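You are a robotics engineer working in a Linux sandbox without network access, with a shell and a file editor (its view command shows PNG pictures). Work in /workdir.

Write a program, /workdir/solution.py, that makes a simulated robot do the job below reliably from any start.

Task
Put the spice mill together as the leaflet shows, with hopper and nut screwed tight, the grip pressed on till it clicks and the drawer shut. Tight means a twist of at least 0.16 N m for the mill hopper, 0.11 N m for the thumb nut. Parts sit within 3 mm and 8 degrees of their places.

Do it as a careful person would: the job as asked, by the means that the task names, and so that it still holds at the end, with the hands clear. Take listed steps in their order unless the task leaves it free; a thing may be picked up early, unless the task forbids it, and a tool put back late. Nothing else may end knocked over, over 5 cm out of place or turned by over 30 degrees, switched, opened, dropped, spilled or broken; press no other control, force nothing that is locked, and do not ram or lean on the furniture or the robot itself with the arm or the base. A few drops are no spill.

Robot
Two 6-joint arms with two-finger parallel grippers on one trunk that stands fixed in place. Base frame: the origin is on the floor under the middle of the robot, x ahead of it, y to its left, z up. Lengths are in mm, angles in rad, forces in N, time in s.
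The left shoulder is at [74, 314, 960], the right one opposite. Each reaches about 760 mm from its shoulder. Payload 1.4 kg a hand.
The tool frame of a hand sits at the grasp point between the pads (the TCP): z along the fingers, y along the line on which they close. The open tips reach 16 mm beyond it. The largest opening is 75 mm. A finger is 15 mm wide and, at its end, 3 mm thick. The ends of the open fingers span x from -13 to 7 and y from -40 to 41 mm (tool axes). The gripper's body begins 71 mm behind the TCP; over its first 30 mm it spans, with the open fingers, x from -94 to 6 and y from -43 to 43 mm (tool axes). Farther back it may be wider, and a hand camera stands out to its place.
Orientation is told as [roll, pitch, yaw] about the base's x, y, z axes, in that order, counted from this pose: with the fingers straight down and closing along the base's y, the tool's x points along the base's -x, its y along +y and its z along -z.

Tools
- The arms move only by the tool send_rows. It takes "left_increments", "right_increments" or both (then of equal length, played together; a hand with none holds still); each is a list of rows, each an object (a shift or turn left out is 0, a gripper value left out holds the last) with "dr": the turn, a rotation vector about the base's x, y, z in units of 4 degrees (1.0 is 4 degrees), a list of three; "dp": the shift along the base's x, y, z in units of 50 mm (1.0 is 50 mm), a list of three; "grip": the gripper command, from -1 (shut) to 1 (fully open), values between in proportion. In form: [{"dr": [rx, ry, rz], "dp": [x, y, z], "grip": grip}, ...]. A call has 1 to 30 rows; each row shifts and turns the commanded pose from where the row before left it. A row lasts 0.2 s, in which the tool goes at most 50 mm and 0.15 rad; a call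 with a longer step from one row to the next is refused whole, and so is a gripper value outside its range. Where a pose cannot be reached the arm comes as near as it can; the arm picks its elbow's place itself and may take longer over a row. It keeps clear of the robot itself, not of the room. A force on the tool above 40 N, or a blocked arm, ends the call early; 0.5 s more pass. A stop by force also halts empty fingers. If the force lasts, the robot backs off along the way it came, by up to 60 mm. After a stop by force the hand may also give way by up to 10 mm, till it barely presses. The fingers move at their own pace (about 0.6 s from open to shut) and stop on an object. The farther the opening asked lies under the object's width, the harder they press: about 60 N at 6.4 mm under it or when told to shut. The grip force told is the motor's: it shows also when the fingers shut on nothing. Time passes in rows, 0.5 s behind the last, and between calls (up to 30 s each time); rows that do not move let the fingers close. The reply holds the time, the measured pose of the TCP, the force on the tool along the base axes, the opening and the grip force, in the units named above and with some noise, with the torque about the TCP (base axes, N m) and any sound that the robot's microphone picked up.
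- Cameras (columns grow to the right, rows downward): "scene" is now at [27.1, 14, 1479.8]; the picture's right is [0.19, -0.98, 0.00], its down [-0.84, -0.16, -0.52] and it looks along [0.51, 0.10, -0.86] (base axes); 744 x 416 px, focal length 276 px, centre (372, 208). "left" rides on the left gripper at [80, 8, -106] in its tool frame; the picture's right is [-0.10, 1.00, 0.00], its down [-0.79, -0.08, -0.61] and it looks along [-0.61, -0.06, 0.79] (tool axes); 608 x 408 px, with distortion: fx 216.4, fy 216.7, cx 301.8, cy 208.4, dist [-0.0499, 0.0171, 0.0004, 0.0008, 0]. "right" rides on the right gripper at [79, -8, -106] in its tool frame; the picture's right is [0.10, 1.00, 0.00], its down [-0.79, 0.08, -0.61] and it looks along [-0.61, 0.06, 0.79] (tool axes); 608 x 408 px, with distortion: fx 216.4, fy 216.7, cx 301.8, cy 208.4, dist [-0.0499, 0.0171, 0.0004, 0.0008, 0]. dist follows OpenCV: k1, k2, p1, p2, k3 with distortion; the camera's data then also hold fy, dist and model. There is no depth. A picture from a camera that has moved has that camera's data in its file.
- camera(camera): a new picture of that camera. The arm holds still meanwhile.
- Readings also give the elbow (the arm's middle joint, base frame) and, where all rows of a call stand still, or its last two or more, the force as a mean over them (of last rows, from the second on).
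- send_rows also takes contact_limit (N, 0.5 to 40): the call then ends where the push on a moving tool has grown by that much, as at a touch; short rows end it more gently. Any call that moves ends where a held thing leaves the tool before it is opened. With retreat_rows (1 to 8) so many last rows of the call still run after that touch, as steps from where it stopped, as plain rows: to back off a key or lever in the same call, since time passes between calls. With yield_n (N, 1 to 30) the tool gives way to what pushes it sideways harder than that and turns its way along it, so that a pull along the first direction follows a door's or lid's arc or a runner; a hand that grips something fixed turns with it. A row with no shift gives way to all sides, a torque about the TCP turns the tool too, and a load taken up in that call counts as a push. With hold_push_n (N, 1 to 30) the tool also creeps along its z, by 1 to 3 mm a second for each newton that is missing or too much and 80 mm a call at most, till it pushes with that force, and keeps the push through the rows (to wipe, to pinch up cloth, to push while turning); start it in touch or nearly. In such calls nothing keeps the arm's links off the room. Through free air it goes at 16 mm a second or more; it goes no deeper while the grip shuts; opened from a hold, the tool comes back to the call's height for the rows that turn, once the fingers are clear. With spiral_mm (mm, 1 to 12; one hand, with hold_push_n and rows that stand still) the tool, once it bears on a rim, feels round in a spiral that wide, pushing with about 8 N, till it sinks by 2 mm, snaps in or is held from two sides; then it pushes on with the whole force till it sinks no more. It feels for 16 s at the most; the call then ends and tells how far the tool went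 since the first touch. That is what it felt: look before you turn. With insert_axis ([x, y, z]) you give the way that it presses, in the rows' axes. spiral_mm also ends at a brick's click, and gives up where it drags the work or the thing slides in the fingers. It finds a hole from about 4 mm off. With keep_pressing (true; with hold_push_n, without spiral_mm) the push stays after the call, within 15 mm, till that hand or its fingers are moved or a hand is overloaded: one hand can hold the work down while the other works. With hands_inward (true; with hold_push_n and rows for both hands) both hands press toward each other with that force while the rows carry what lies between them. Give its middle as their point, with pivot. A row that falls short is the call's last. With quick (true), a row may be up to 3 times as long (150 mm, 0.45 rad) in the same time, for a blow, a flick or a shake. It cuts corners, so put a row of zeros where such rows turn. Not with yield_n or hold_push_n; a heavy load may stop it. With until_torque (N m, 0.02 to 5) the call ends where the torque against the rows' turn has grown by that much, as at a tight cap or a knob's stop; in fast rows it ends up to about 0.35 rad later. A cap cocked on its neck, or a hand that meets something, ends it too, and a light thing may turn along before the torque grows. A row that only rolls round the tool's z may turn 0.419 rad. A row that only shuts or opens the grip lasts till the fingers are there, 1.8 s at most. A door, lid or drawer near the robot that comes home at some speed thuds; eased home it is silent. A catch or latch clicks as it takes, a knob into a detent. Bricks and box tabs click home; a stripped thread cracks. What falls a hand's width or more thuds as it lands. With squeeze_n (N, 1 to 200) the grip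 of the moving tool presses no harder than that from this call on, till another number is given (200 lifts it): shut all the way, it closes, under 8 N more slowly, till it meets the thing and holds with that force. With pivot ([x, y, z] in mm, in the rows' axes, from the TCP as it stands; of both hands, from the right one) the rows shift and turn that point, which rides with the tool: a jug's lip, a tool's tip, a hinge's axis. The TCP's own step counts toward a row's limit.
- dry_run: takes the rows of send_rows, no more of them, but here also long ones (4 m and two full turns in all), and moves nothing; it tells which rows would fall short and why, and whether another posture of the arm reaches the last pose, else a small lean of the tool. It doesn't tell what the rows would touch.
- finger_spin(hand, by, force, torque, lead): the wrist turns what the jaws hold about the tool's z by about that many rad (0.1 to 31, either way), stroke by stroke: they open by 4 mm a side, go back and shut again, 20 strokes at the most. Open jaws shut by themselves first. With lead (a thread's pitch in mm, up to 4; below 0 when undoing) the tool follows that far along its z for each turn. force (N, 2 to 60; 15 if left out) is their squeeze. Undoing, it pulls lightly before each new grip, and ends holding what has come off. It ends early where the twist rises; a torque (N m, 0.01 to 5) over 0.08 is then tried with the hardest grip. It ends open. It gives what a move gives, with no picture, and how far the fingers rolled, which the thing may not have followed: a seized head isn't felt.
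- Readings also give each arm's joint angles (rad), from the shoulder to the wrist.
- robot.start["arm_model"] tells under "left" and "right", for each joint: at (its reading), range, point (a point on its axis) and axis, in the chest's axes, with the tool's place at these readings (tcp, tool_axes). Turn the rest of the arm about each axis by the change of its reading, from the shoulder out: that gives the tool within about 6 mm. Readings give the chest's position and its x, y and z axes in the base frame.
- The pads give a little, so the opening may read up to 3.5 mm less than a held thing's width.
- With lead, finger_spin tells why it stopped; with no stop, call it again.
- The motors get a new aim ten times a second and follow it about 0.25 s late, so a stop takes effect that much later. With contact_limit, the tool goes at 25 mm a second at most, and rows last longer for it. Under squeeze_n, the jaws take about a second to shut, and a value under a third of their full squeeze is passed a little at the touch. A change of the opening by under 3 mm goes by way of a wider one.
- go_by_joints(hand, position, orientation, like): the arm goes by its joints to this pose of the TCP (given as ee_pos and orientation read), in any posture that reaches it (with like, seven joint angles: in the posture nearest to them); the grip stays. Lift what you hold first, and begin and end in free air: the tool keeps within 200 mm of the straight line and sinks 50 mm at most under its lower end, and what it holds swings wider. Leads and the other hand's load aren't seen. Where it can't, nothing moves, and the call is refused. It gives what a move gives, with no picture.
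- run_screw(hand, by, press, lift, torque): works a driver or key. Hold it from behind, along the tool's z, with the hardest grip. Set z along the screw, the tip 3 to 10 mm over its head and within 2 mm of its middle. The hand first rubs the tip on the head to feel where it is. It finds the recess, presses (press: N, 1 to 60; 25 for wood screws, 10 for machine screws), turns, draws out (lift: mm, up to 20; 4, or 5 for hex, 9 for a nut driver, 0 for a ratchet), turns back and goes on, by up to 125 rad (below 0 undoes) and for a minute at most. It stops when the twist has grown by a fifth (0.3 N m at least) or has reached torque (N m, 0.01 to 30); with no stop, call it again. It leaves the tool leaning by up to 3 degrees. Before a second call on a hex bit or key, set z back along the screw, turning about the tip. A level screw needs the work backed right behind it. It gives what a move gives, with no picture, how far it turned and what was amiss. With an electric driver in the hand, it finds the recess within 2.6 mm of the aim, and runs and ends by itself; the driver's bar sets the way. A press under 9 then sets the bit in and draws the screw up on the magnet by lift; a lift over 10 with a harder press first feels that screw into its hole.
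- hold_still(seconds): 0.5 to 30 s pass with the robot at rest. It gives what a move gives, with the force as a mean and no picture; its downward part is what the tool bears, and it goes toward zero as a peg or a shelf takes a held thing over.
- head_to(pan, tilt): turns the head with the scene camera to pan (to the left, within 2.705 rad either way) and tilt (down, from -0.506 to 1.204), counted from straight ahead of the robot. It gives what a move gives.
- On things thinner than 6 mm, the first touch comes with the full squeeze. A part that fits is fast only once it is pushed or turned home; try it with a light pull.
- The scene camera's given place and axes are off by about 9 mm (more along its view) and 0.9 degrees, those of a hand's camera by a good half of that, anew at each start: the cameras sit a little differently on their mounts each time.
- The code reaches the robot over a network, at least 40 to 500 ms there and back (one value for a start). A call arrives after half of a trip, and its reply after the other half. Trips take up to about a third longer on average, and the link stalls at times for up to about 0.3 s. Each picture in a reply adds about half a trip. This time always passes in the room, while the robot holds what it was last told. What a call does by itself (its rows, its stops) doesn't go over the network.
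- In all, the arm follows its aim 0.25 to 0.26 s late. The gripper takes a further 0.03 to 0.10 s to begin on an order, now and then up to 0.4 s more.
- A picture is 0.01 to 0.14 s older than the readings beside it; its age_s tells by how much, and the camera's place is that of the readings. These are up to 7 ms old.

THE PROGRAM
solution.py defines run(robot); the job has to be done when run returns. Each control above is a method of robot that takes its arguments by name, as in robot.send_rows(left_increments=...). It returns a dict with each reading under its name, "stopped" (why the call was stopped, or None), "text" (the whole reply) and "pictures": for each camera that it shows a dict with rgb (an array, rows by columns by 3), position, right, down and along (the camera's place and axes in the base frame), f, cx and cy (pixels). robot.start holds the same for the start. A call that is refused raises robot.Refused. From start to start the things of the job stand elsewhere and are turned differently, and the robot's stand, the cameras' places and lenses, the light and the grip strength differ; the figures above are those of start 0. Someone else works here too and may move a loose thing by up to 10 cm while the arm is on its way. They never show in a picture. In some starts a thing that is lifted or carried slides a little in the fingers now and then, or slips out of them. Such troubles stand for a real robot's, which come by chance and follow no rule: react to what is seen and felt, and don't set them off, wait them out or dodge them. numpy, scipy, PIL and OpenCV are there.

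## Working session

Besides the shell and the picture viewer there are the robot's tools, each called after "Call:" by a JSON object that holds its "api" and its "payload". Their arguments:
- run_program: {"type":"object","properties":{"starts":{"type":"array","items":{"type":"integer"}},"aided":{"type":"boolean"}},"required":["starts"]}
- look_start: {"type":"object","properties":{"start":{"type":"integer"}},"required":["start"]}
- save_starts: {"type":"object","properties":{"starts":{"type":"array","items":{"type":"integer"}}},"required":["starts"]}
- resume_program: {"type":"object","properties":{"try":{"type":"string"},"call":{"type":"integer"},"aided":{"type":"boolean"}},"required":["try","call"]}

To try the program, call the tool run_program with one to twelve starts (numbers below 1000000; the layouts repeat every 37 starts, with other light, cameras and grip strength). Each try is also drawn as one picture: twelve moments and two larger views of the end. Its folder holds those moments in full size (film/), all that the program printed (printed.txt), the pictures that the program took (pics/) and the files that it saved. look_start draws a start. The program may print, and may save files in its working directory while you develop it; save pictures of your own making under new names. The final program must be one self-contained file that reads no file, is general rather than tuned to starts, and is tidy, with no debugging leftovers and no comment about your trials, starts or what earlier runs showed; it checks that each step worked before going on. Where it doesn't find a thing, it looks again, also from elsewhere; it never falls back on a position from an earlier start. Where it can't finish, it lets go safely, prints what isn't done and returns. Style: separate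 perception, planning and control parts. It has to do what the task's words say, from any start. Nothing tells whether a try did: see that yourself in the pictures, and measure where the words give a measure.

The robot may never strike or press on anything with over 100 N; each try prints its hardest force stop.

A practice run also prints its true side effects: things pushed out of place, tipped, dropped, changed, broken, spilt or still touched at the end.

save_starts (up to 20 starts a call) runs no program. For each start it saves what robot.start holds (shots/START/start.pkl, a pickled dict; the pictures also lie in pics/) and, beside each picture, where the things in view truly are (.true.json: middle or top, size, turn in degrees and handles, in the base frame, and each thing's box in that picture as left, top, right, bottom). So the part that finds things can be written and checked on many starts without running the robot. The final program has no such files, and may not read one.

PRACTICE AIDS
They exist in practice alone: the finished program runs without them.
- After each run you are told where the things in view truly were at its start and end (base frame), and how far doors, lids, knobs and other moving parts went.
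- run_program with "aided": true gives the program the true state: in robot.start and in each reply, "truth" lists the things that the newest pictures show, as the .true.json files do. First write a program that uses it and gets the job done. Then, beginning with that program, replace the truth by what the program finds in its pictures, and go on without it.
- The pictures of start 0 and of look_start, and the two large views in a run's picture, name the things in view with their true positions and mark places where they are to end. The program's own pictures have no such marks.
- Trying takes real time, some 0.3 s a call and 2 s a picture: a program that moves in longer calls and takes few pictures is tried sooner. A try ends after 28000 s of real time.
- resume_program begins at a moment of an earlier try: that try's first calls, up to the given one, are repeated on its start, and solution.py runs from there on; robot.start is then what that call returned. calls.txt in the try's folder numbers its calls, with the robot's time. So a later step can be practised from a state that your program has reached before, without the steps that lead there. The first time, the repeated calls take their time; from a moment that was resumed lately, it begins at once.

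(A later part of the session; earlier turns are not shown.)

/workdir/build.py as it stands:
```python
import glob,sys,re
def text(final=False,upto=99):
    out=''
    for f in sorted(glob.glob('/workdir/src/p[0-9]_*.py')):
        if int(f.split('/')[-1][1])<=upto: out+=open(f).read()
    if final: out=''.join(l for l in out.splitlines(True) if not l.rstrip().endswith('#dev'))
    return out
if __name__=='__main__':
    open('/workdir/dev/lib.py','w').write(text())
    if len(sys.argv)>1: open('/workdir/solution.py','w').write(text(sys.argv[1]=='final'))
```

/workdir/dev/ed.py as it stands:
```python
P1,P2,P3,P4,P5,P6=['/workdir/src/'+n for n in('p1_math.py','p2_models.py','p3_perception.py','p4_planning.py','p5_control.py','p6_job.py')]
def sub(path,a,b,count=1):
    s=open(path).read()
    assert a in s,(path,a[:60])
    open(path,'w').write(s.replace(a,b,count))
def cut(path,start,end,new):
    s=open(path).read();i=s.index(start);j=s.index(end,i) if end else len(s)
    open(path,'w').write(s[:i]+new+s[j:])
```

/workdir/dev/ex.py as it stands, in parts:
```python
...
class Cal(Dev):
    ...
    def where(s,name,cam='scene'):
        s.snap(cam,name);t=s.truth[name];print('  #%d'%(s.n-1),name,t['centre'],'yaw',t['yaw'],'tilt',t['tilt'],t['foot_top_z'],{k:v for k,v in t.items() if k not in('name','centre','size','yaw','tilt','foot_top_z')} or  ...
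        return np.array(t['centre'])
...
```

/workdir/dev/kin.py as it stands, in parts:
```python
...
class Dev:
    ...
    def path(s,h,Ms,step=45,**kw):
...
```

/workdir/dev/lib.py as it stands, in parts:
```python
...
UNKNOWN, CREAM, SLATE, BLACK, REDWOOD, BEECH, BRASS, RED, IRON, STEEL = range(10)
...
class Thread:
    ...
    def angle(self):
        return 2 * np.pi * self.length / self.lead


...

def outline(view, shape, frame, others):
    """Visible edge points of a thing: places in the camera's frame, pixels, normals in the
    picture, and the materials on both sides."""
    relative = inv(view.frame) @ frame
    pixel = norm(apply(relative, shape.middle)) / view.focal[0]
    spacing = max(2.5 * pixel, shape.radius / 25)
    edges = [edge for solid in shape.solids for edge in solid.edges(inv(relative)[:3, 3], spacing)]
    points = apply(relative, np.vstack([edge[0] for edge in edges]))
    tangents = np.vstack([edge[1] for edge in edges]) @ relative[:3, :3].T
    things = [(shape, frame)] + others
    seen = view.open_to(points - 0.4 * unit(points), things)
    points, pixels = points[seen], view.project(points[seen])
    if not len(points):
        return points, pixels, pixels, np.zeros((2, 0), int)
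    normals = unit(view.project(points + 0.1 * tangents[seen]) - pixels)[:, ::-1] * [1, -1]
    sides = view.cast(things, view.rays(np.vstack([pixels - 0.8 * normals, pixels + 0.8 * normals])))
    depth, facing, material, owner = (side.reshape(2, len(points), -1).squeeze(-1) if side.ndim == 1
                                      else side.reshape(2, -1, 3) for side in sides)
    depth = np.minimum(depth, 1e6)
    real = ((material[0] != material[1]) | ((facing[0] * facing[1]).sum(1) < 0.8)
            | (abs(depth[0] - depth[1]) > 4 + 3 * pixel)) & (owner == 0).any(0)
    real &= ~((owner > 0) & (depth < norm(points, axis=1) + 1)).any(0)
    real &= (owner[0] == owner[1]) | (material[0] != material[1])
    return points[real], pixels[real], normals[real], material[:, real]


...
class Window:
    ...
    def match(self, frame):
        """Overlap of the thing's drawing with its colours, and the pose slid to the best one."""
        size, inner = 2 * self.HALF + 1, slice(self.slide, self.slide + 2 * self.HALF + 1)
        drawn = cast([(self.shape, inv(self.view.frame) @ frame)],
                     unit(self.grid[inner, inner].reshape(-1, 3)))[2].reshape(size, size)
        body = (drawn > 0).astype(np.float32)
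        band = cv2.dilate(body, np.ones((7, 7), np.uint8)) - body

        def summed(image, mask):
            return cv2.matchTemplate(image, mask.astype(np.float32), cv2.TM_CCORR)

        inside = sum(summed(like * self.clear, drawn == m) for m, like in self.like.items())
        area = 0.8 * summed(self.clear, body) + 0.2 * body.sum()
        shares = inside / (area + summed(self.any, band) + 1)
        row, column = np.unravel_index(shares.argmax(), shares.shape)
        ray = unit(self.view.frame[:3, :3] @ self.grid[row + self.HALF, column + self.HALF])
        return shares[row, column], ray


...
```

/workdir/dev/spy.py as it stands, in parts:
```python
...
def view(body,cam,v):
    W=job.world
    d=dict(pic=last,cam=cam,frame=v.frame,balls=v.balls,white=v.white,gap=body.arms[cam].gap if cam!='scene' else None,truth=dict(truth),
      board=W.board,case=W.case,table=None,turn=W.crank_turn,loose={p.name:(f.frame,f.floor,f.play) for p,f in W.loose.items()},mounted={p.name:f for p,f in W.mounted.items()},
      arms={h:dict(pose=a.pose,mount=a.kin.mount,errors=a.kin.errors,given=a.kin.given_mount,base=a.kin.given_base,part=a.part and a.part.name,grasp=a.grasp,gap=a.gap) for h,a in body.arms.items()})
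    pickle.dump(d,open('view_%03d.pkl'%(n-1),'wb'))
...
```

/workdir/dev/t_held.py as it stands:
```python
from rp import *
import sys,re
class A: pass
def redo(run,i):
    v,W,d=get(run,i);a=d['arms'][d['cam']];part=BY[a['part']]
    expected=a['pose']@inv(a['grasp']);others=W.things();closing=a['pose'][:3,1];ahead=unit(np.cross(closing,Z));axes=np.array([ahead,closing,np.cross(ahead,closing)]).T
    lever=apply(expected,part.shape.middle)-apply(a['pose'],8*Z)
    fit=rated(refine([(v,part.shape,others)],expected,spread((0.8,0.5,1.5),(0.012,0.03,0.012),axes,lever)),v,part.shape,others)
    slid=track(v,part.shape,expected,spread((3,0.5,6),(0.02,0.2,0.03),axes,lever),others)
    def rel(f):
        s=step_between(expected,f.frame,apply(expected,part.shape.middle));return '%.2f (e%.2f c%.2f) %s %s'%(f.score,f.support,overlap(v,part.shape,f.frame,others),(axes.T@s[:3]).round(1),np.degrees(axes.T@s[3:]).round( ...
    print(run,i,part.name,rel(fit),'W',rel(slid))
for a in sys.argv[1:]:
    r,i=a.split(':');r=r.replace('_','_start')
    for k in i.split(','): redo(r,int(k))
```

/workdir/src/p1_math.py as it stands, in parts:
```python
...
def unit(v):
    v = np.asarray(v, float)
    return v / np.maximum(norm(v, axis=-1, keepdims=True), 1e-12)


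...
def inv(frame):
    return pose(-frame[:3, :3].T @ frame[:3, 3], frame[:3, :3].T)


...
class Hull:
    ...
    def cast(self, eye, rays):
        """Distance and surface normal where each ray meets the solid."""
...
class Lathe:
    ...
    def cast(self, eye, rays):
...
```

```bash
cd /workdir && cat src/p5_control.py
```

```text
# ======================================================================================
# Control
# ======================================================================================

SIDES = {"left": 1, "right": -1}
SHOULDER_PLACE = np.array([60, 300, 0])
SQUEEZE = 55


class Setback(Exception):
    """A step went wrong, and can be tried again after a new look."""


class Impasse(Exception):
    """The job can't be carried on."""


class Arm:
    """Moves one arm to true poses, making up for the sag and friction of its joints."""
    FRICTION = np.radians([0.12, 0.27, 0.25, 0.22, 0.18, 0.2])
    MOST_SAG = np.radians([0.8, 1.5, 2.5, 1.6, 1.0, 1.0])
    MOST_LAG = 40.0
    STIFFNESS = np.array([80, 80, 80, 10, 10, 10])

    def __init__(self, body, name):
        self.body, self.name = body, name
        start = body.robot.start
        base = np.array(start["chest position"]) + SHOULDER_PLACE * [1, SIDES[name], 1]
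        self.command = self.read_pose
        self.kin = Kinematics(base, inv(self.command) @ camera_frame(start["pictures"][name]))
        self.sag = self.bare_sag = self.trend = np.zeros(6)
        self.part = self.grasp = self.width = None

    def reading(self, key):
        return self.body.readings[f"{self.name}_{key}"]

    @property
    def read_pose(self):
        return pose(self.reading("ee_pos"),
                    Rotation.from_euler("xyz", self.reading("orientation")).as_matrix() @ DOWN)

    @property
    def pose(self):
        return self.kin.true_pose(self.read_pose)

    @property
    def q(self):
        return self.kin.inverse(self.pose)

    @property
    def aimed_q(self):
        return self.kin.inverse(self.kin.true_pose(self.command))

    @property
    def gap(self):
        return self.reading("finger_gap")

    @property
    def twist(self):
        """The torque about the vertical that resists a clockwise turn."""
        return self.reading("torque")[2]

    @property
    def held_pose(self):
        return self.pose @ inv(self.grasp)

    def balls(self):
        return self.kin.balls(self.q, self.gap)

    def load(self):
        return NO_LOAD if self.part is None else apply(inv(self.grasp), self.part.shape.skin(15))

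    def send(self, rows, **options):
        """Plays rows; gives the reason if the robot stopped early, which resets both arms' commands."""
        for first in range(0, len(rows), 30):
            reply = self.body.robot.send_rows(**{f"{self.name}_increments": rows[first:first + 30]},
                                              **options)
            self.body.take(reply)
            if reply["stopped"]:
                for arm in self.body.arms.values():
                    arm.command = arm.read_pose
                return reply["stopped"]
            if any("out of reach" in key for key in reply):
                wanted, self.command = self.command, self.kin.aim_for(self.kin.forward(self.q + self.sag))
                spy.log("FELL SHORT by %.1f" % norm((wanted - self.command)[:3, 3]))  #dev
                return "it fell short" if norm((wanted - self.command)[:3, 3]) > 10 else None
        return None

    def rows_through(self, postures, pace):
        """The rows that take the command through a run of postures, at most `pace` mm in each."""
        rows, targets = [], [self.kin.aim_for(self.kin.forward(q)) for q in postures]
        if not np.isfinite(targets).all():
            raise Setback("a pose is out of reach")
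        for q, target in zip(postures, targets):
            self.trend = np.clip(self.trend + (q - self.aimed_q) / self.FRICTION / 1.4, -1, 1)
            step = step_between(self.command, target, self.command[:3, 3])
            count = int(max(norm(step[:3]) / pace, norm(step[3:]) / 0.145)) + 1
            rows += [{"dp": (step[:3] / 50 / count).tolist(),
                      "dr": (np.degrees(step[3:]) / 4 / count).tolist()}] * count
            self.command = target
        return rows

    def follow(self, postures, pace=35, finish=(), most_lag=MOST_LAG, **options):
        """Commands a run of postures.  A stop that was not asked for is a setback."""
        stopped = self.send(self.rows_through(postures, pace) + list(finish), **options)
        if stopped and f"({self.body.other(self).name} hand): the held thing left" in stopped:
            reached = norm((np.array(postures) - self.q) * JOINT_LEVERS, axis=1).argmin()
            return self.follow(postures[reached:], pace, finish, most_lag, **options)
        if self.part and self.gap < self.width / 2:
            name, self.part, self.sag = self.part.name, None, self.bare_sag
            raise Setback(f"the {name} slipped out of the fingers")
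        if stopped and not ("until_torque" in options and "torque" in stopped):
            raise Setback(f"the {self.name} arm stopped: {stopped}")
        if norm((self.read_pose - self.command)[:3, 3]) > most_lag:
            self.follow([self.q])
            raise Setback(f"the {self.name} arm is held up")
        return stopped

    def swing_to(self, goal):
        """Moves all joints evenly to a posture."""
        start = self.aimed_q
        count = int(max(norm((goal - start) * JOINT_LEVERS) / 36, abs(goal - start).max() / 0.11)) + 1
        self.follow(np.linspace(start, goal, count + 1)[1:], 45)
        self.learn_sag()

    def learn_sag(self, gain=0.5):
        """Notes how far the joints trail their command; holds only while the tool is free."""
        trailing = self.aimed_q - self.q - self.FRICTION * self.trend
        self.sag = np.clip(self.sag + gain * (trailing - self.sag), -self.MOST_SAG, self.MOST_SAG)

    def glide(self, *frames, pace=14, **options):
        """Takes the tool through poses on straight lines, leading each joint by its friction."""
        postures, here, way = [], self.q, self.trend
        for goal in self.kin.inverse(np.array(frames)):
            moving = abs(goal - here) * JOINT_LEVERS > 0.35
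            here, way = goal, np.where(moving, np.sign(goal - here), way)
            postures.append(goal + self.sag + self.FRICTION * way)
        return self.follow(postures, pace, **options)

    def settle(self, frame, within=1.0):
        """Brings the tool onto a pose in free air; its height counts for less."""
        for _ in range(3):
            self.glide(frame)
            if norm((self.pose - frame)[:3, 3]) > 14:
                self.relax()
                raise Setback(f"something is in the {self.name} hand's way")
            self.learn_sag()
            if norm((self.pose - frame)[:3, 3] * [1, 1, 0.4]) < within:
                break

    def press(self, force):
        """Winds the soft joints up so that the tool pushes straight down on what it rests on."""
        levers = self.pose[2, 3] - self.kin.forward(self.q + 1e-3 * np.eye(6))[:, 2, 3]
        self.follow([self.q + self.sag + force * levers / self.STIFFNESS], 8, most_lag=np.inf)

    def relax(self, *finish):
        """Stops pushing on whatever the tool touches."""
        self.follow([self.q + self.sag], finish=finish)

    @staticmethod
    def grip_row(gap):
        return {"grip": float(np.clip(gap / 37.5 - 1, -1, 1))}

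    def open(self, gap):
        if abs(gap - self.gap) > 1.5:
            self.send([self.grip_row(gap)])

    def close_on(self, part, grasp, width):
        """Shuts the fingers on a part, and checks that they meet something of its width."""
        self.send([self.grip_row(0)], squeeze_n=SQUEEZE)
        if not width - 3.5 < self.gap < width + 2.5:
            raise Setback(f"the fingers shut to {self.gap} mm on the {part.name}")
        self.part, self.grasp, self.width, self.bare_sag = part, grasp, width, self.sag

    def release(self, spare=7.0):
        """Stops pressing on the held part, and opens the fingers this far off it."""
        self.part, self.sag = None, self.bare_sag
        self.relax({}, self.grip_row(self.width + 2 * spare))


class Screwing:
    """Turns the part in a hand clockwise about an upright line, stroke by stroke.  The hand's
    angle counts from the pose `start`, and keeps between `low` and `high`.  `aside` is how far
    the part has been felt to lie toward one finger when the hand is a quarter turn round."""
    FAST, SLOW, PRESS, CLEARANCE, FEEL = 0.14, 0.05, 4.0, 1.5, 0.12

    def __init__(self, arm, start, centre, low, high, progress):
        self.arm, self.part, self.thread, self.progress = arm, arm.part, arm.part.thread, progress
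        self.start, self.centre, self.low, self.high = start, centre, low, high
        self.angle, self.aside, self.before, self.on_ramp = 0.0, 0.0, progress[arm.part], False
        arm.sag = arm.bare_sag

    @property
    def turned(self):
        return self.progress[self.part]

    def poses(self, angles, press, turning=True):
        turned = self.turned + turning * (self.angle - angles)
        sunk = (np.minimum(turned, self.thread.angle) - min(self.before, self.thread.angle)) / self.thread.angle
        frames = revolved(self.start, angles, self.centre) @ pose(self.aside * np.sin(angles)[:, None] * Y)
        return shifted(frames, -(sunk * self.thread.length + press)[:, None] * Z)

    def advance(self, angles, press, **options):
        stopped = self.arm.glide(*self.poses(np.array(angles), press), pace=40, **options)
        angle = angles[-1]
        if stopped:
            angle = rotvec(self.arm.pose @ inv(self.start))[2]
        self.progress[self.part] += self.angle - angle
        self.angle = angle
        return stopped

    def stroke(self):
        """Turns as far as the hand can, and feels its way where the twist rises; True once tight."""
        while self.angle > self.low + 0.02:
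            if self.on_ramp:
                if self.tighten():
                    return True
                continue
            fast = self.thread.angle - 1.5 - self.turned
            end, pace = (max(self.low, self.angle - fast), self.FAST) if fast > 0.2 else (self.low, self.SLOW)
            angles = np.linspace(self.angle, end, int((self.angle - end) / pace) + 2)[1:]
            self.on_ramp = bool(self.advance(angles, self.PRESS, until_torque=self.FEEL))
            spy.log("  stroke %.2f h %.1f M %.2f %s" % (self.turned / 2 / np.pi, (self.arm.pose - self.start)[2, 3], self.arm.twist, "STOP" * self.on_ramp), 1 if self.on_ramp else 2)  #dev
        return False

    def tighten(self):
        """Goes on in small steps for as long as the part resists; True once it is tight."""
        twists = []
        while self.on_ramp and self.angle > self.low + 0.02:
            self.advance([self.angle - self.thread.step], 2.0)
            twists.append(self.arm.twist)
            spy.log("  tighten %.2f lag %.1f" % (self.arm.twist, np.degrees(rotvec(self.arm.pose @ inv(revolved(self.start, self.angle, self.centre)))[2])), 2)  #dev
            if twists[-1] > self.thread.twist and (twists[-1] > 1.4 * self.thread.twist or self.holds_twist()):
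                spy.log("TIGHT %.2f turns %s" % (self.turned / 2 / np.pi, twists))  #dev
                return True
            self.on_ramp = len(twists) < 3 or np.mean(twists[-3:]) > 0.075
        spy.log("  felt %s" % twists)  #dev
        return False

    def holds_twist(self):
        """A single reading is noisy, so a high one is checked by more of them."""
        twists = []
        for _ in range(2):
            self.arm.send([{}])
            twists.append(self.arm.twist)
        spy.log("  holds %s" % twists, 2)  #dev
        return np.mean(twists) > self.thread.twist - 0.02

    def take_back(self):
        """Lets go, goes back to the start of a stroke, and takes hold again."""
        arm = self.arm
        arm.release(6.5)
        angles = np.linspace(self.angle, self.high, int((self.high - self.angle) / self.FAST) + 2)[1:]
        frames = self.poses(angles, -self.CLEARANCE, turning=False)
        arm.glide(*frames, pace=40)
        arm.learn_sag(0.3)
        if norm((arm.pose - frames[-1])[:2, 3]) > 4.5:
            arm.glide(frames[-1])
        for _ in range(2):
            too_low = (frames[-1] - arm.pose)[2, 3]
            if abs(too_low) > 2.5:
                arm.glide(shifted(arm.pose, too_low * Z))
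                arm.learn_sag(0.3)
        self.angle = self.high
        before = (inv(frames[-1]) @ arm.pose)[1, 3]  #dev
        arm.close_on(self.part, arm.grasp, arm.width)
        felt = (inv(frames[-1]) @ arm.pose)[1, 3]
        self.aside = np.clip(self.aside + 0.6 * felt * np.sin(self.high), -6, 6)
        spy.log("  regrip %.1f > %.1f aside %.1f dz %.1f" % (before, felt, self.aside, (arm.pose - frames[-1])[2, 3]), 2)  #dev

    def run(self):
        """Tells whether the part got tight within a few turns more than its thread has.  Unless
        that is felt just where the thread ends, it has to be felt again with a new hold."""
        felt = 0
        while self.turned < max(self.before, self.thread.angle) + 6 * np.pi:
            if self.stroke():
                felt, late = felt + 1, self.turned - self.thread.angle
                if felt > 2 * (late < -0.6) + (late > 0.6):
                    return True
            self.take_back()
        return False


class Body:
    """The robot: its arms, its cameras and its latest readings."""

    def __init__(self, robot):
        self.robot, self.readings, self.clicked = robot, robot.start, False
        self.arms = {name: Arm(self, name) for name in SIDES}
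        self.calibration, self.whites = None, {}

    def take(self, reply):
        self.readings = reply
        self.clicked |= "snap" in str(reply.get("heard"))
        spy.reply(self, reply)  #dev

    def other(self, arm):
        return next(other for other in self.arms.values() if other is not arm)

    def turn_head(self, pan, tilt):
        self.take(self.robot.head_to(pan=pan, tilt=tilt))

    def look(self, camera):
        """A new picture, placed by the calibration and with the robot's own parts marked."""
        reply = self.robot.camera(camera=camera)
        spy.picture(self, camera, reply)  #dev
        view = View(reply["pictures"][camera])
        return self.place(view, camera) if self.calibration else view

    def place(self, view, camera):
        view.frame, view.balls = self.calibration.camera(camera, view.given), np.zeros((0, 4))
        for name, arm in self.arms.items():
            if name == camera:
                view.own_hand = [(hand_shape(round(arm.gap)), inv(arm.kin.mount))]
            else:
                centres, radii = arm.balls()
                margin = np.clip(0.15 * norm(centres - arm.pose[:3, 3], axis=1), 6, 15)
                view.balls = np.vstack([view.balls, np.c_[apply(inv(view.frame), centres), radii + margin]])
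        view.balance(self.calibration.places["board"], self.whites.get(camera))
        self.whites[camera] = view.white
        spy.view(self, camera, view)  #dev
        return view
```

```bash
cd /workdir/dev && python3 rp.py ../v/a.png 3 420 held 034_start204:51 034_start217:46 029_start143:47 && cat rp.py | head -60; grep -h "collar" ../runs/03[34]_*/log.txt | grep MOVE | cut -c1-140
```

```text
"""offline replay of view_NNN.pkl"""
from lib import *
import lib,pickle,glob,os,time
from sv import tile
from data import draw,label,NAMES
np.set_printoptions(precision=2,suppress=True,linewidth=170)
BY={p.name:p for p in PARTS}
def rundir(run): return glob.glob(f'/workdir/runs/{run}*')[0] if '_' not in run else f'/workdir/runs/{run}'
def get(run,i):
    d=pickle.load(open(f'{rundir(run)}/view_{i:03d}.pkl','rb'))
    v=View(d['pic']);v.frame=d['frame'];v.balls=d['balls']
    if d['cam']!='scene': v.own_hand=[(hand_shape(round(d['gap'])),inv(d['arms'][d['cam']]['mount']))]
    W=World();W.board,W.case,W.crank_turn=d['board'],d['case'],d['turn']
    W.loose={BY[n]:Fit(f[0],floor=f[1],play=f[2]) for n,f in d['loose'].items()};W.mounted={BY[n]:f for n,f in d['mounted'].items()}
    v.balance(W.board,d['white'])
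    return v,W,d
def held(d):
    return [(BY[a['part']].shape,a['pose']@inv(a['grasp'])) for a in d['arms'].values() if a['part']]
if __name__=='__main__':
    import sys
    # rp.py out cols size mode run:idx,...   mode: full | mill | raw
    out,cols,size,mode=sys.argv[1],int(sys.argv[2]),int(sys.argv[3]),sys.argv[4];ims=[]
    for a in sys.argv[5:]:
        run,idx=a.split(':')
        for t in idx.split(','):
            for i in range(int(t.split('-')[0]),int(t.split('-')[-1])+1):
                v,W,d=get(run,i)
                th=[t for t in W.things() if t[0] is not LEAFLET]+held(d)
                if mode=='raw': im=draw(v,[],size,False)
                elif mode=='full': im=draw(v,th,size,False)
                elif mode=='mill': im=draw(v,[(CASE,W.case)]+[(p.shape,W.case@f) for p,f in W.mounted.items()]+held(d),size)
                elif mode=='held': im=draw(v,held(d),size,pad=25)
                else: im=draw(v,[(BY[mode].shape,W.loose[BY[mode]].frame)],size,pad=30)
                ims.append(label(im,f'{run} {i} {d["cam"]}'))
    tile(ims,cols,out)
1  464s c216 #42 MOVE collar left mount hold (0, 0, 8) pitch 30>30 gap 47 cost 0.3 to [479.  97. 895.]
1  455s c205 #39 MOVE collar left mount hold (0, 0, 8) pitch 30>30 gap 47 cost 0.1 to [476. 175. 895.]
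1  488s c293 #50 MOVE collar left mount hold (0, 0, 8) pitch 45>45 gap 47 cost 0.5 to [520. -76. 895.]
1  580s c258 #46 MOVE collar left mount hold (0, 0, 8) pitch 30>30 gap 47 cost 0.1 to [477.  31. 895.]
1  483s c215 #40 MOVE collar left mount hold (0, 0, 8) pitch 30>30 gap 47 cost 0.1 to [517.  62. 895.]
1  494s c220 #42 MOVE collar left mount hold (0, 0, 8) pitch 30>30 gap 47 cost 0.1 to [517.  62. 895.]
1  383s c193 #36 MOVE collar left mount hold (0, 0, 8) pitch 0>30 gap 47 cost 0.6 to [510.  72. 895.]
1  530s c253 #44 MOVE collar left mount hold (0, 0, 8) pitch -12>30 gap 47 cost 0.7 to [484.  32. 895.]
1  488s c245 #44 MOVE collar left mount hold (0, 0, 8) pitch 30>30 gap 47 cost 0.1 to [477.  32. 895.]
1  412s c217 #38 MOVE collar left mount hold (0, 0, 8) pitch 30>30 gap 47 cost 0.2 to [478.  32. 895.]
1  449s c248 #42 MOVE collar left mount hold (0, 0, 8) pitch 30>30 gap 47 cost 0.1 to [505.  68. 895.]
1  478s c252 #49 MOVE collar left mount hold (0, 0, 8) pitch 30>30 gap 47 cost 0.1 to [483. 102. 895.]
1  409s c212 #38 MOVE collar left mount hold (0, 0, 8) pitch 30>30 gap 47 cost 0.3 to [479.  35. 895.]
1  385s c209 #36 MOVE collar left mount hold (0, 0, 8) pitch 30>30 gap 47 cost 0.2 to [525.  65. 895.]
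1  509s c278 #49 MOVE collar right mount hold (0, 0, 8) pitch 45>45 gap 47 cost 0.5 to [409. 173. 895.]
1  646s c397 #65 MOVE collar left mount hold (0, 0, 8) pitch 30>30 gap 47 cost 0.6 to [409. 173. 895.]
1  526s c275 #48 MOVE collar right mount hold (0, 0, 8) pitch 30>30 gap 47 cost 0.2 to [510.  -3. 895.]
1  444s c226 #39 MOVE collar left mount hold (0, 0, 8) pitch 30>30 gap 47 cost 0.1 to [505. 140. 895.]
1  538s c283 #49 MOVE collar left mount hold (0, 0, 8) pitch 37>75 gap 47 cost 5.5 to [513.  69. 895.]
1   85s c45 #16 MOVE collar right ASIDE hold (0, 0, 8) pitch 30>30 gap 47 cost 3.2 to [391. -85. 752.]
1  453s c242 #43 MOVE collar left mount hold (0, 0, 8) pitch 45>45 gap 47 cost 0.5 to [578.  -5. 895.]
1  474s c265 #59 MOVE collar left ASIDE hold (0, 0, 8) pitch 30>30 gap 47 cost 3.6 to [306. 175. 752.]
1  484s c270 #61 MOVE collar left ASIDE hold (0, 0, 8) pitch 30>30 gap 47 cost 3.7 to [306. 175. 752.]
1  501s c280 #63 MOVE collar left ASIDE hold (0, 0, 8) pitch 30>30 gap 47 cost 3.8 to [306. 175. 752.]
1  517s c290 #65 MOVE collar left ASIDE hold (0, 0, 8) pitch 30>30 gap 47 cost 5.6 to [306. 135. 752.]
1  535s c300 #67 MOVE collar left ASIDE hold (0, 0, 8) pitch 15>15 gap 47 cost 6.4 to [305. 255. 752.]
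1  524s c249 #45 MOVE collar left mount hold (0, 0, 8) pitch 30>30 gap 47 cost 0.1 to [471. 102. 895.]
1  414s c218 #37 MOVE collar left mount hold (0, 0, 8) pitch 30>30 gap 47 cost 0.1 to [479. 171. 895.]
1  460s c240 #44 MOVE collar left mount hold (0, 0, 8) pitch 30>30 gap 47 cost 0.1 to [522.  70. 895.]
1  410s c222 #39 MOVE collar left mount hold (0, 0, 8) pitch -29>60 gap 47 cost 1.6 to [517. 134. 895.]
1   79s c42 #16 MOVE collar left ASIDE hold (0, 0, 8) pitch 30>30 gap 47 cost 3.2 to [358. 148. 752.]
1  455s c260 #44 MOVE collar right mount hold (0, 0, 8) pitch 45>45 gap 47 cost 0.5 to [545.  28. 895.]
```

View /workdir/v/a.png

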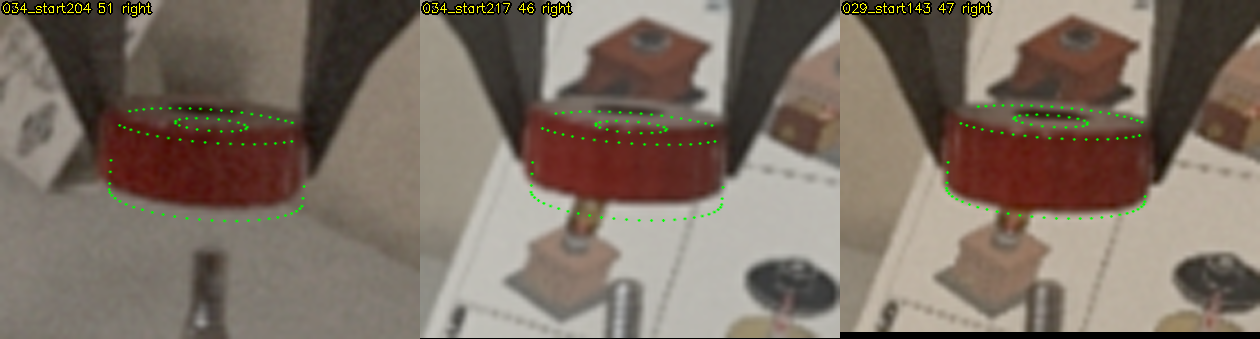

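```bash
cd /workdir && grep -n "def cast" -A28 src/p1_math.py && cp -r src /tmp/src_bak6 && python3 - <<'E'
import sys; sys.path.insert(0,'dev')
from ed import *
sub(P3,'''def outline(view, shape, frame, others):''','''def apparent(material, facing, rays):
    """The red lacquer shows no colour of its own where it is seen at a flat angle."""
    return np.where((material == RED) & (abs((facing * rays).sum(-1)) < 0.3), UNKNOWN, material)


def outline(view, shape, frame, others):''')
sub(P3,'''    sides = view.cast(things, view.rays(np.vstack([pixels - 0.8 * normals, pixels + 0.8 * normals])))
    depth, facing, material, owner = (side.reshape(2, len(points), -1).squeeze(-1) if side.ndim == 1
                                      else side.reshape(2, -1, 3) for side in sides)
''','''    rays = view.rays(np.vstack([pixels - 0.8 * normals, pixels + 0.8 * normals]))
    depth, facing, material, owner, rays = (side.reshape(2, -1, *side.shape[1:])
                                            for side in (*view.cast(things, rays), rays))
''')
sub(P3,'''    return points[real], pixels[real], normals[real], material[:, real]''','''    return points[real], pixels[real], normals[real], apparent(material, facing, rays)[:, real]''')
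sub(P3,'''        drawn = cast([(self.shape, inv(self.view.frame) @ frame)],
                     unit(self.grid[inner, inner].reshape(-1, 3)))[2].reshape(size, size)
        body = (drawn > 0).astype(np.float32)
        band = cv2.dilate(body, np.ones((7, 7), np.uint8)) - body
''','''        rays = unit(self.grid[inner, inner].reshape(-1, 3))
        _, facing, material, _ = cast([(self.shape, inv(self.view.frame) @ frame)], rays)
        drawn = apparent(material, facing, rays).reshape(size, size)
        body = (material > 0).astype(np.float32).reshape(size, size)
        band = cv2.dilate(body, np.ones((7, 7), np.uint8)) - body
''')
sub(P3,'''        area = 0.8 * summed(self.clear, body) + 0.2 * body.sum()''','''        area = 0.8 * summed(self.clear, drawn > 0) + 0.2 * (drawn > 0).sum()''')
E
python3 build.py && cd dev && python3 t_held.py 034_204:51 034_217:46 029_143:47 028_75:63 033_152:43
```

```text
146:    def cast(self, eye, rays):
147-        """Distance and surface normal where each ray meets the solid."""
148-        slope = rays @ self.planes[:, :3].T
149-        slope[slope == 0] = 1e-12
150-        t = -(self.planes[:, :3] @ eye + self.planes[:, 3]) / slope
151-        entries = np.where(slope < 0, t, -np.inf)
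152-        near, far = entries.max(1), np.where(slope > 0, t, np.inf).min(1)
153-        return np.where((near < far) & (near > 0), near, np.inf), self.planes[entries.argmax(1), :3]
154-
155-    def distance(self, points):
156-        return (points @ self.planes[:, :3].T + self.planes[:, 3]).max(1)
157-
158-    def edges(self, eye, spacing):
159-        """Points on the edges, with their tangents and outward directions."""
160-        return [line_samples(a, b, out, spacing) for a, b, out in self.creases]
161-
162-
163-class Lathe:
164-    """A solid of revolution; its profile runs counter-clockwise through (radius, height)."""
165-
166-    def __init__(self, profile, material, place=None):
167-        self.profile, self.material = np.array(profile, float), material
168-        self.place = np.eye(4) if place is None else place
169-        a, b = self.profile, np.roll(self.profile, -1, 0)
170-        normals = unit((b - a)[:, ::-1] * [1, -1])
171-        before = np.roll(normals, 1, 0)
172-        self.rings = [(p, unit(n + m), n, m) for p, n, m in zip(a, normals, before) if p[0] > 0]
173-        real = a[:, 0] + b[:, 0] > 0
174-        self.a, self.b, self.normals = a[real], b[real], normals[real]
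--
181:    def cast(self, eye, rays):
182-        eye, rays = apply(inv(self.place), eye), rays @ self.place[:3, :3]
183-        (r0, z0), (r1, z1) = self.a.T, self.b.T
184-        flat = z0 == z1
185-        taper = (r1 - r0) / np.where(flat, 1, z1 - z0)
186-        radius, rise = r0 + taper * (eye[2] - z0), rays[:, 2:]
187-        across, toward = 1 - rise ** 2, rays[:, :2] @ eye[:2, None]
188-        qa, qb = across - (taper * rise) ** 2, toward - radius * taper * rise
189-        with np.errstate(all="ignore"):
190-            root = np.sqrt(qb ** 2 - qa * (eye[:2] @ eye[:2] - radius ** 2))
191-            t = np.stack([(-qb - root) / qa, (-qb + root) / qa])
192-            height = eye[2] + t * rise
193-            t = np.where((height - z0) * (height - z1) < 0, t, np.inf)
194-            t = np.where(t > 0, t, np.inf).min(0)
195-            plane = (z0[flat] - eye[2]) / rise
196-            reach = eye[:2] @ eye[:2] + plane * (2 * toward + plane * across)
197-            on_ring = (reach - r0[flat] ** 2) * (reach - r1[flat] ** 2) < 0
198-            t[:, flat] = np.where(on_ring & (plane > 0), plane, np.inf)
199-        near, normal = t.min(1), self.normals[t.argmin(1)]
200-        radial = unit(eye[:2] + rays[:, :2] * np.minimum(near, 1e6)[:, None])
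201-        return near, np.c_[radial * normal[:, :1], normal[:, 1]] @ self.place[:3, :3].T
202-
203-    def distance(self, points):
204-        points = apply(inv(self.place), points)
205-        flat = np.c_[np.hypot(points[:, 0], points[:, 1]), points[:, 2]][:, None] - self.a
206-        along = self.b - self.a
207-        share = np.clip((flat * along).sum(2) / (along ** 2).sum(1), 0, 1)
208-        gaps = norm(flat - share[..., None] * along, axis=2).min(1)
209-        with np.errstate(all="ignore"):
--
286:def cast(things, rays):
287-    """Shoots rays from the origin at (shape, pose) pairs: distance, normal, material, thing."""
288-    depth, normals = np.full(len(rays), np.inf), np.zeros((len(rays), 3))
289-    material, owner = np.zeros(len(rays), int), np.full(len(rays), -1)
290-    for index, (shape, frame) in enumerate(things):
291-        eye, local = inv(frame)[:3, 3], rays @ frame[:3, :3]
292-        for solid, (middle, radius) in zip(shape.solids, shape.balls):
293-            to_ball = middle - eye
294-            near = np.flatnonzero(to_ball @ to_ball - (local @ to_ball) ** 2 < radius ** 2)
295-            if len(near):
296-                t, normal = solid.cast(eye, local[near])
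297-                hit = t < depth[near]
298-                near = near[hit]
299-                depth[near], normals[near] = t[hit], normal[hit] @ frame[:3, :3].T
300-                material[near], owner[near] = solid.material, index
301-    return depth, normals, material, owner
034_start204 51 collar 0.83 (e0.81 c0.86) [-0.1  0.5  1.8] [-0.2  0.4  0. ] W 0.84 (e0.82 c0.86) [-0.5  0.9  1.9] [-0.2  0.3  2.2]
034_start217 46 collar 0.83 (e0.82 c0.83) [-0.1  0.3  2.3] [ 0.1 -0.  -0. ] W 0.82 (e0.81 c0.82) [-0.8  0.8  2.5] [ 1.  -0.1  0. ]
029_start143 47 collar 0.83 (e0.84 c0.82) [-0.3  0.   0.8] [-0.1  0.1  0. ] W 0.83 (e0.83 c0.82) [-1.6 -0.   1.1] [-0.2  0.3  0. ]
028_start75 63 collar 0.47 (e0.35 c0.62) [-0.7 -0.3 -1.6] [-0.   0.7 -0. ] W 0.79 (e0.74 c0.83) [-2.3 -0.3 -6.1] [-0.3 -0.1 -2.2]Traceback (most recent call last):
  File "/workdir/dev/t_held.py", line 15, in <module>
    for k in i.split(','): redo(r,int(k))
                           ~~~~^^^^^^^^^^
  File "/workdir/dev/t_held.py", line 5, in redo
    v,W,d=get(run,i);a=d['arms'][d['cam']];part=BY[a['part']]
                                                ~~^^^^^^^^^^^
KeyError: None
```

```bash
cd /workdir && grep -h -E "press [0-9]+:|heard|snap|down:" runs/03[34]_*/log.txt | cut -c1-120 | head -90
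```

```text
1  936s c451 #66 STOP None heard snap
1  936s c451 #66   down: 2.3 F [1.3, -1.0, 4.0]
1  989s c444 #59 STOP None heard snap
1  989s c444 #59   down: 1.1 F [0.6, -0.7, 4.0]
1  982s c597 #74 STOP None heard snap
1  982s c597 #74   down: 3.5 F [1.1, 0.0, 6.6]
1 1155s c534 #75 STOP None heard snap
1 1155s c534 #75   down: 4.2 F [2.0, 0.3, 3.7]
1  964s c423 #59 STOP stopped in row 3 (right hand): the held thing left the tool; the commanded pose is now the measure
1  841s c431 #58 STOP None heard snap
1  841s c431 #58   down: 2.0 F [2.1, -1.6, 8.6]
1  689s c329 #58 STOP stopped in row 2 (right hand): the force on the tool passed its limit at 40 N (the readings are fr
1 1096s c507 #72 STOP None heard snap
1 1096s c507 #72   down: 2.8 F [0.9, -1.4, 5.4]
1  240s c100 #24 STOP stopped in row 1 (left hand): the held thing left the tool; the commanded pose is now the measured
1  948s c477 #66 STOP None heard snap
1  948s c477 #66   down: 3.6 F [0.3, -0.5, 4.1]
1  835s c444 #59 STOP None heard snap
1  835s c444 #59   down: 3.1 F [2.2, -0.3, 5.8]
1  865s c464 #61 STOP stopped in row 1 (right hand): the held thing left the tool; the commanded pose is now the measure
1 1019s c548 #69 STOP None heard snap
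1 1019s c548 #69   down: 3.7 F [4.5, 1.0, 3.9]
1  902s c459 #69 STOP None heard snap
1  902s c459 #69   down: 3.0 F [0.1, -0.2, 3.9]
1  827s c416 #57 STOP None heard snap
1  827s c416 #57   down: 2.4 F [-0.8, -1.8, 2.2]
1  774s c405 #51 STOP stopped in row 3 (right hand): the held thing left the tool; the commanded pose is now the measure
1  823s c438 #56 STOP None heard snap
1  823s c438 #56   down: 2.4 F [-0.9, -0.6, 1.7]
1  451s c235 #40 STOP stopped in row 3 (left hand): the held thing left the tool; the commanded pose is now the measured
1 1056s c610 #84 STOP None heard snap
1 1056s c610 #84   down: 1.0 F [-1.0, -0.1, 4.9]
1  656s c350 #61 STOP stopped in row 1 (right hand): the held thing left the tool; the commanded pose is now the measure
1 1010s c529 #70 STOP None heard snap
1 1010s c529 #70   down: 1.7 F [3.7, -0.7, 4.3]
1  851s c446 #60 STOP None heard snap
1  851s c446 #60   down: 1.1 F [-2.0, 0.1, 2.4]
1  169s c71 #20 STOP stopped in row 12 (left hand): the held thing left the tool; the commanded pose is now the measured
1  270s c119 #28 STOP stopped in row 2 (left hand): the held thing left the tool; the commanded pose is now the measured
1 1038s c527 #74 STOP None heard snap
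1 1038s c527 #74   down: 3.4 F [1.7, -1.9, 5.1]
1  962s c538 #66 STOP None heard snap
1  962s c538 #66   down: 1.1 F [2.2, -0.1, 2.1]
1 1053s c484 #71 STOP None heard snap
1 1053s c484 #71   down: 2.2 F [2.9, -0.9, 3.1]
1  795s c402 #54 STOP None heard snap
1  795s c402 #54   down: 1.9 F [1.9, -1.3, 3.7]
1  138s c56 #17 STOP stopped in row 7 (right hand): the held thing left the tool; the commanded pose is now the measured
1  904s c468 #64 STOP None heard snap
1  904s c468 #64   down: 4.4 F [0.0, -0.6, 0.4]
1  813s c411 #59 STOP stopped in row 3 (right hand): the held thing left the tool; the commanded pose is now the measure
1  824s c419 #59 STOP stopped in row 3 (right hand): the held thing left the tool; the commanded pose is now the measure
1  867s c445 #63 STOP None heard snap
1  867s c445 #63   down: 1.5 F [3.0, 0.2, 3.3]
1  961s c585 #74 STOP None heard snap
1  961s c585 #74   down: 2.6 F [-4.2, -1.6, 1.1]
```

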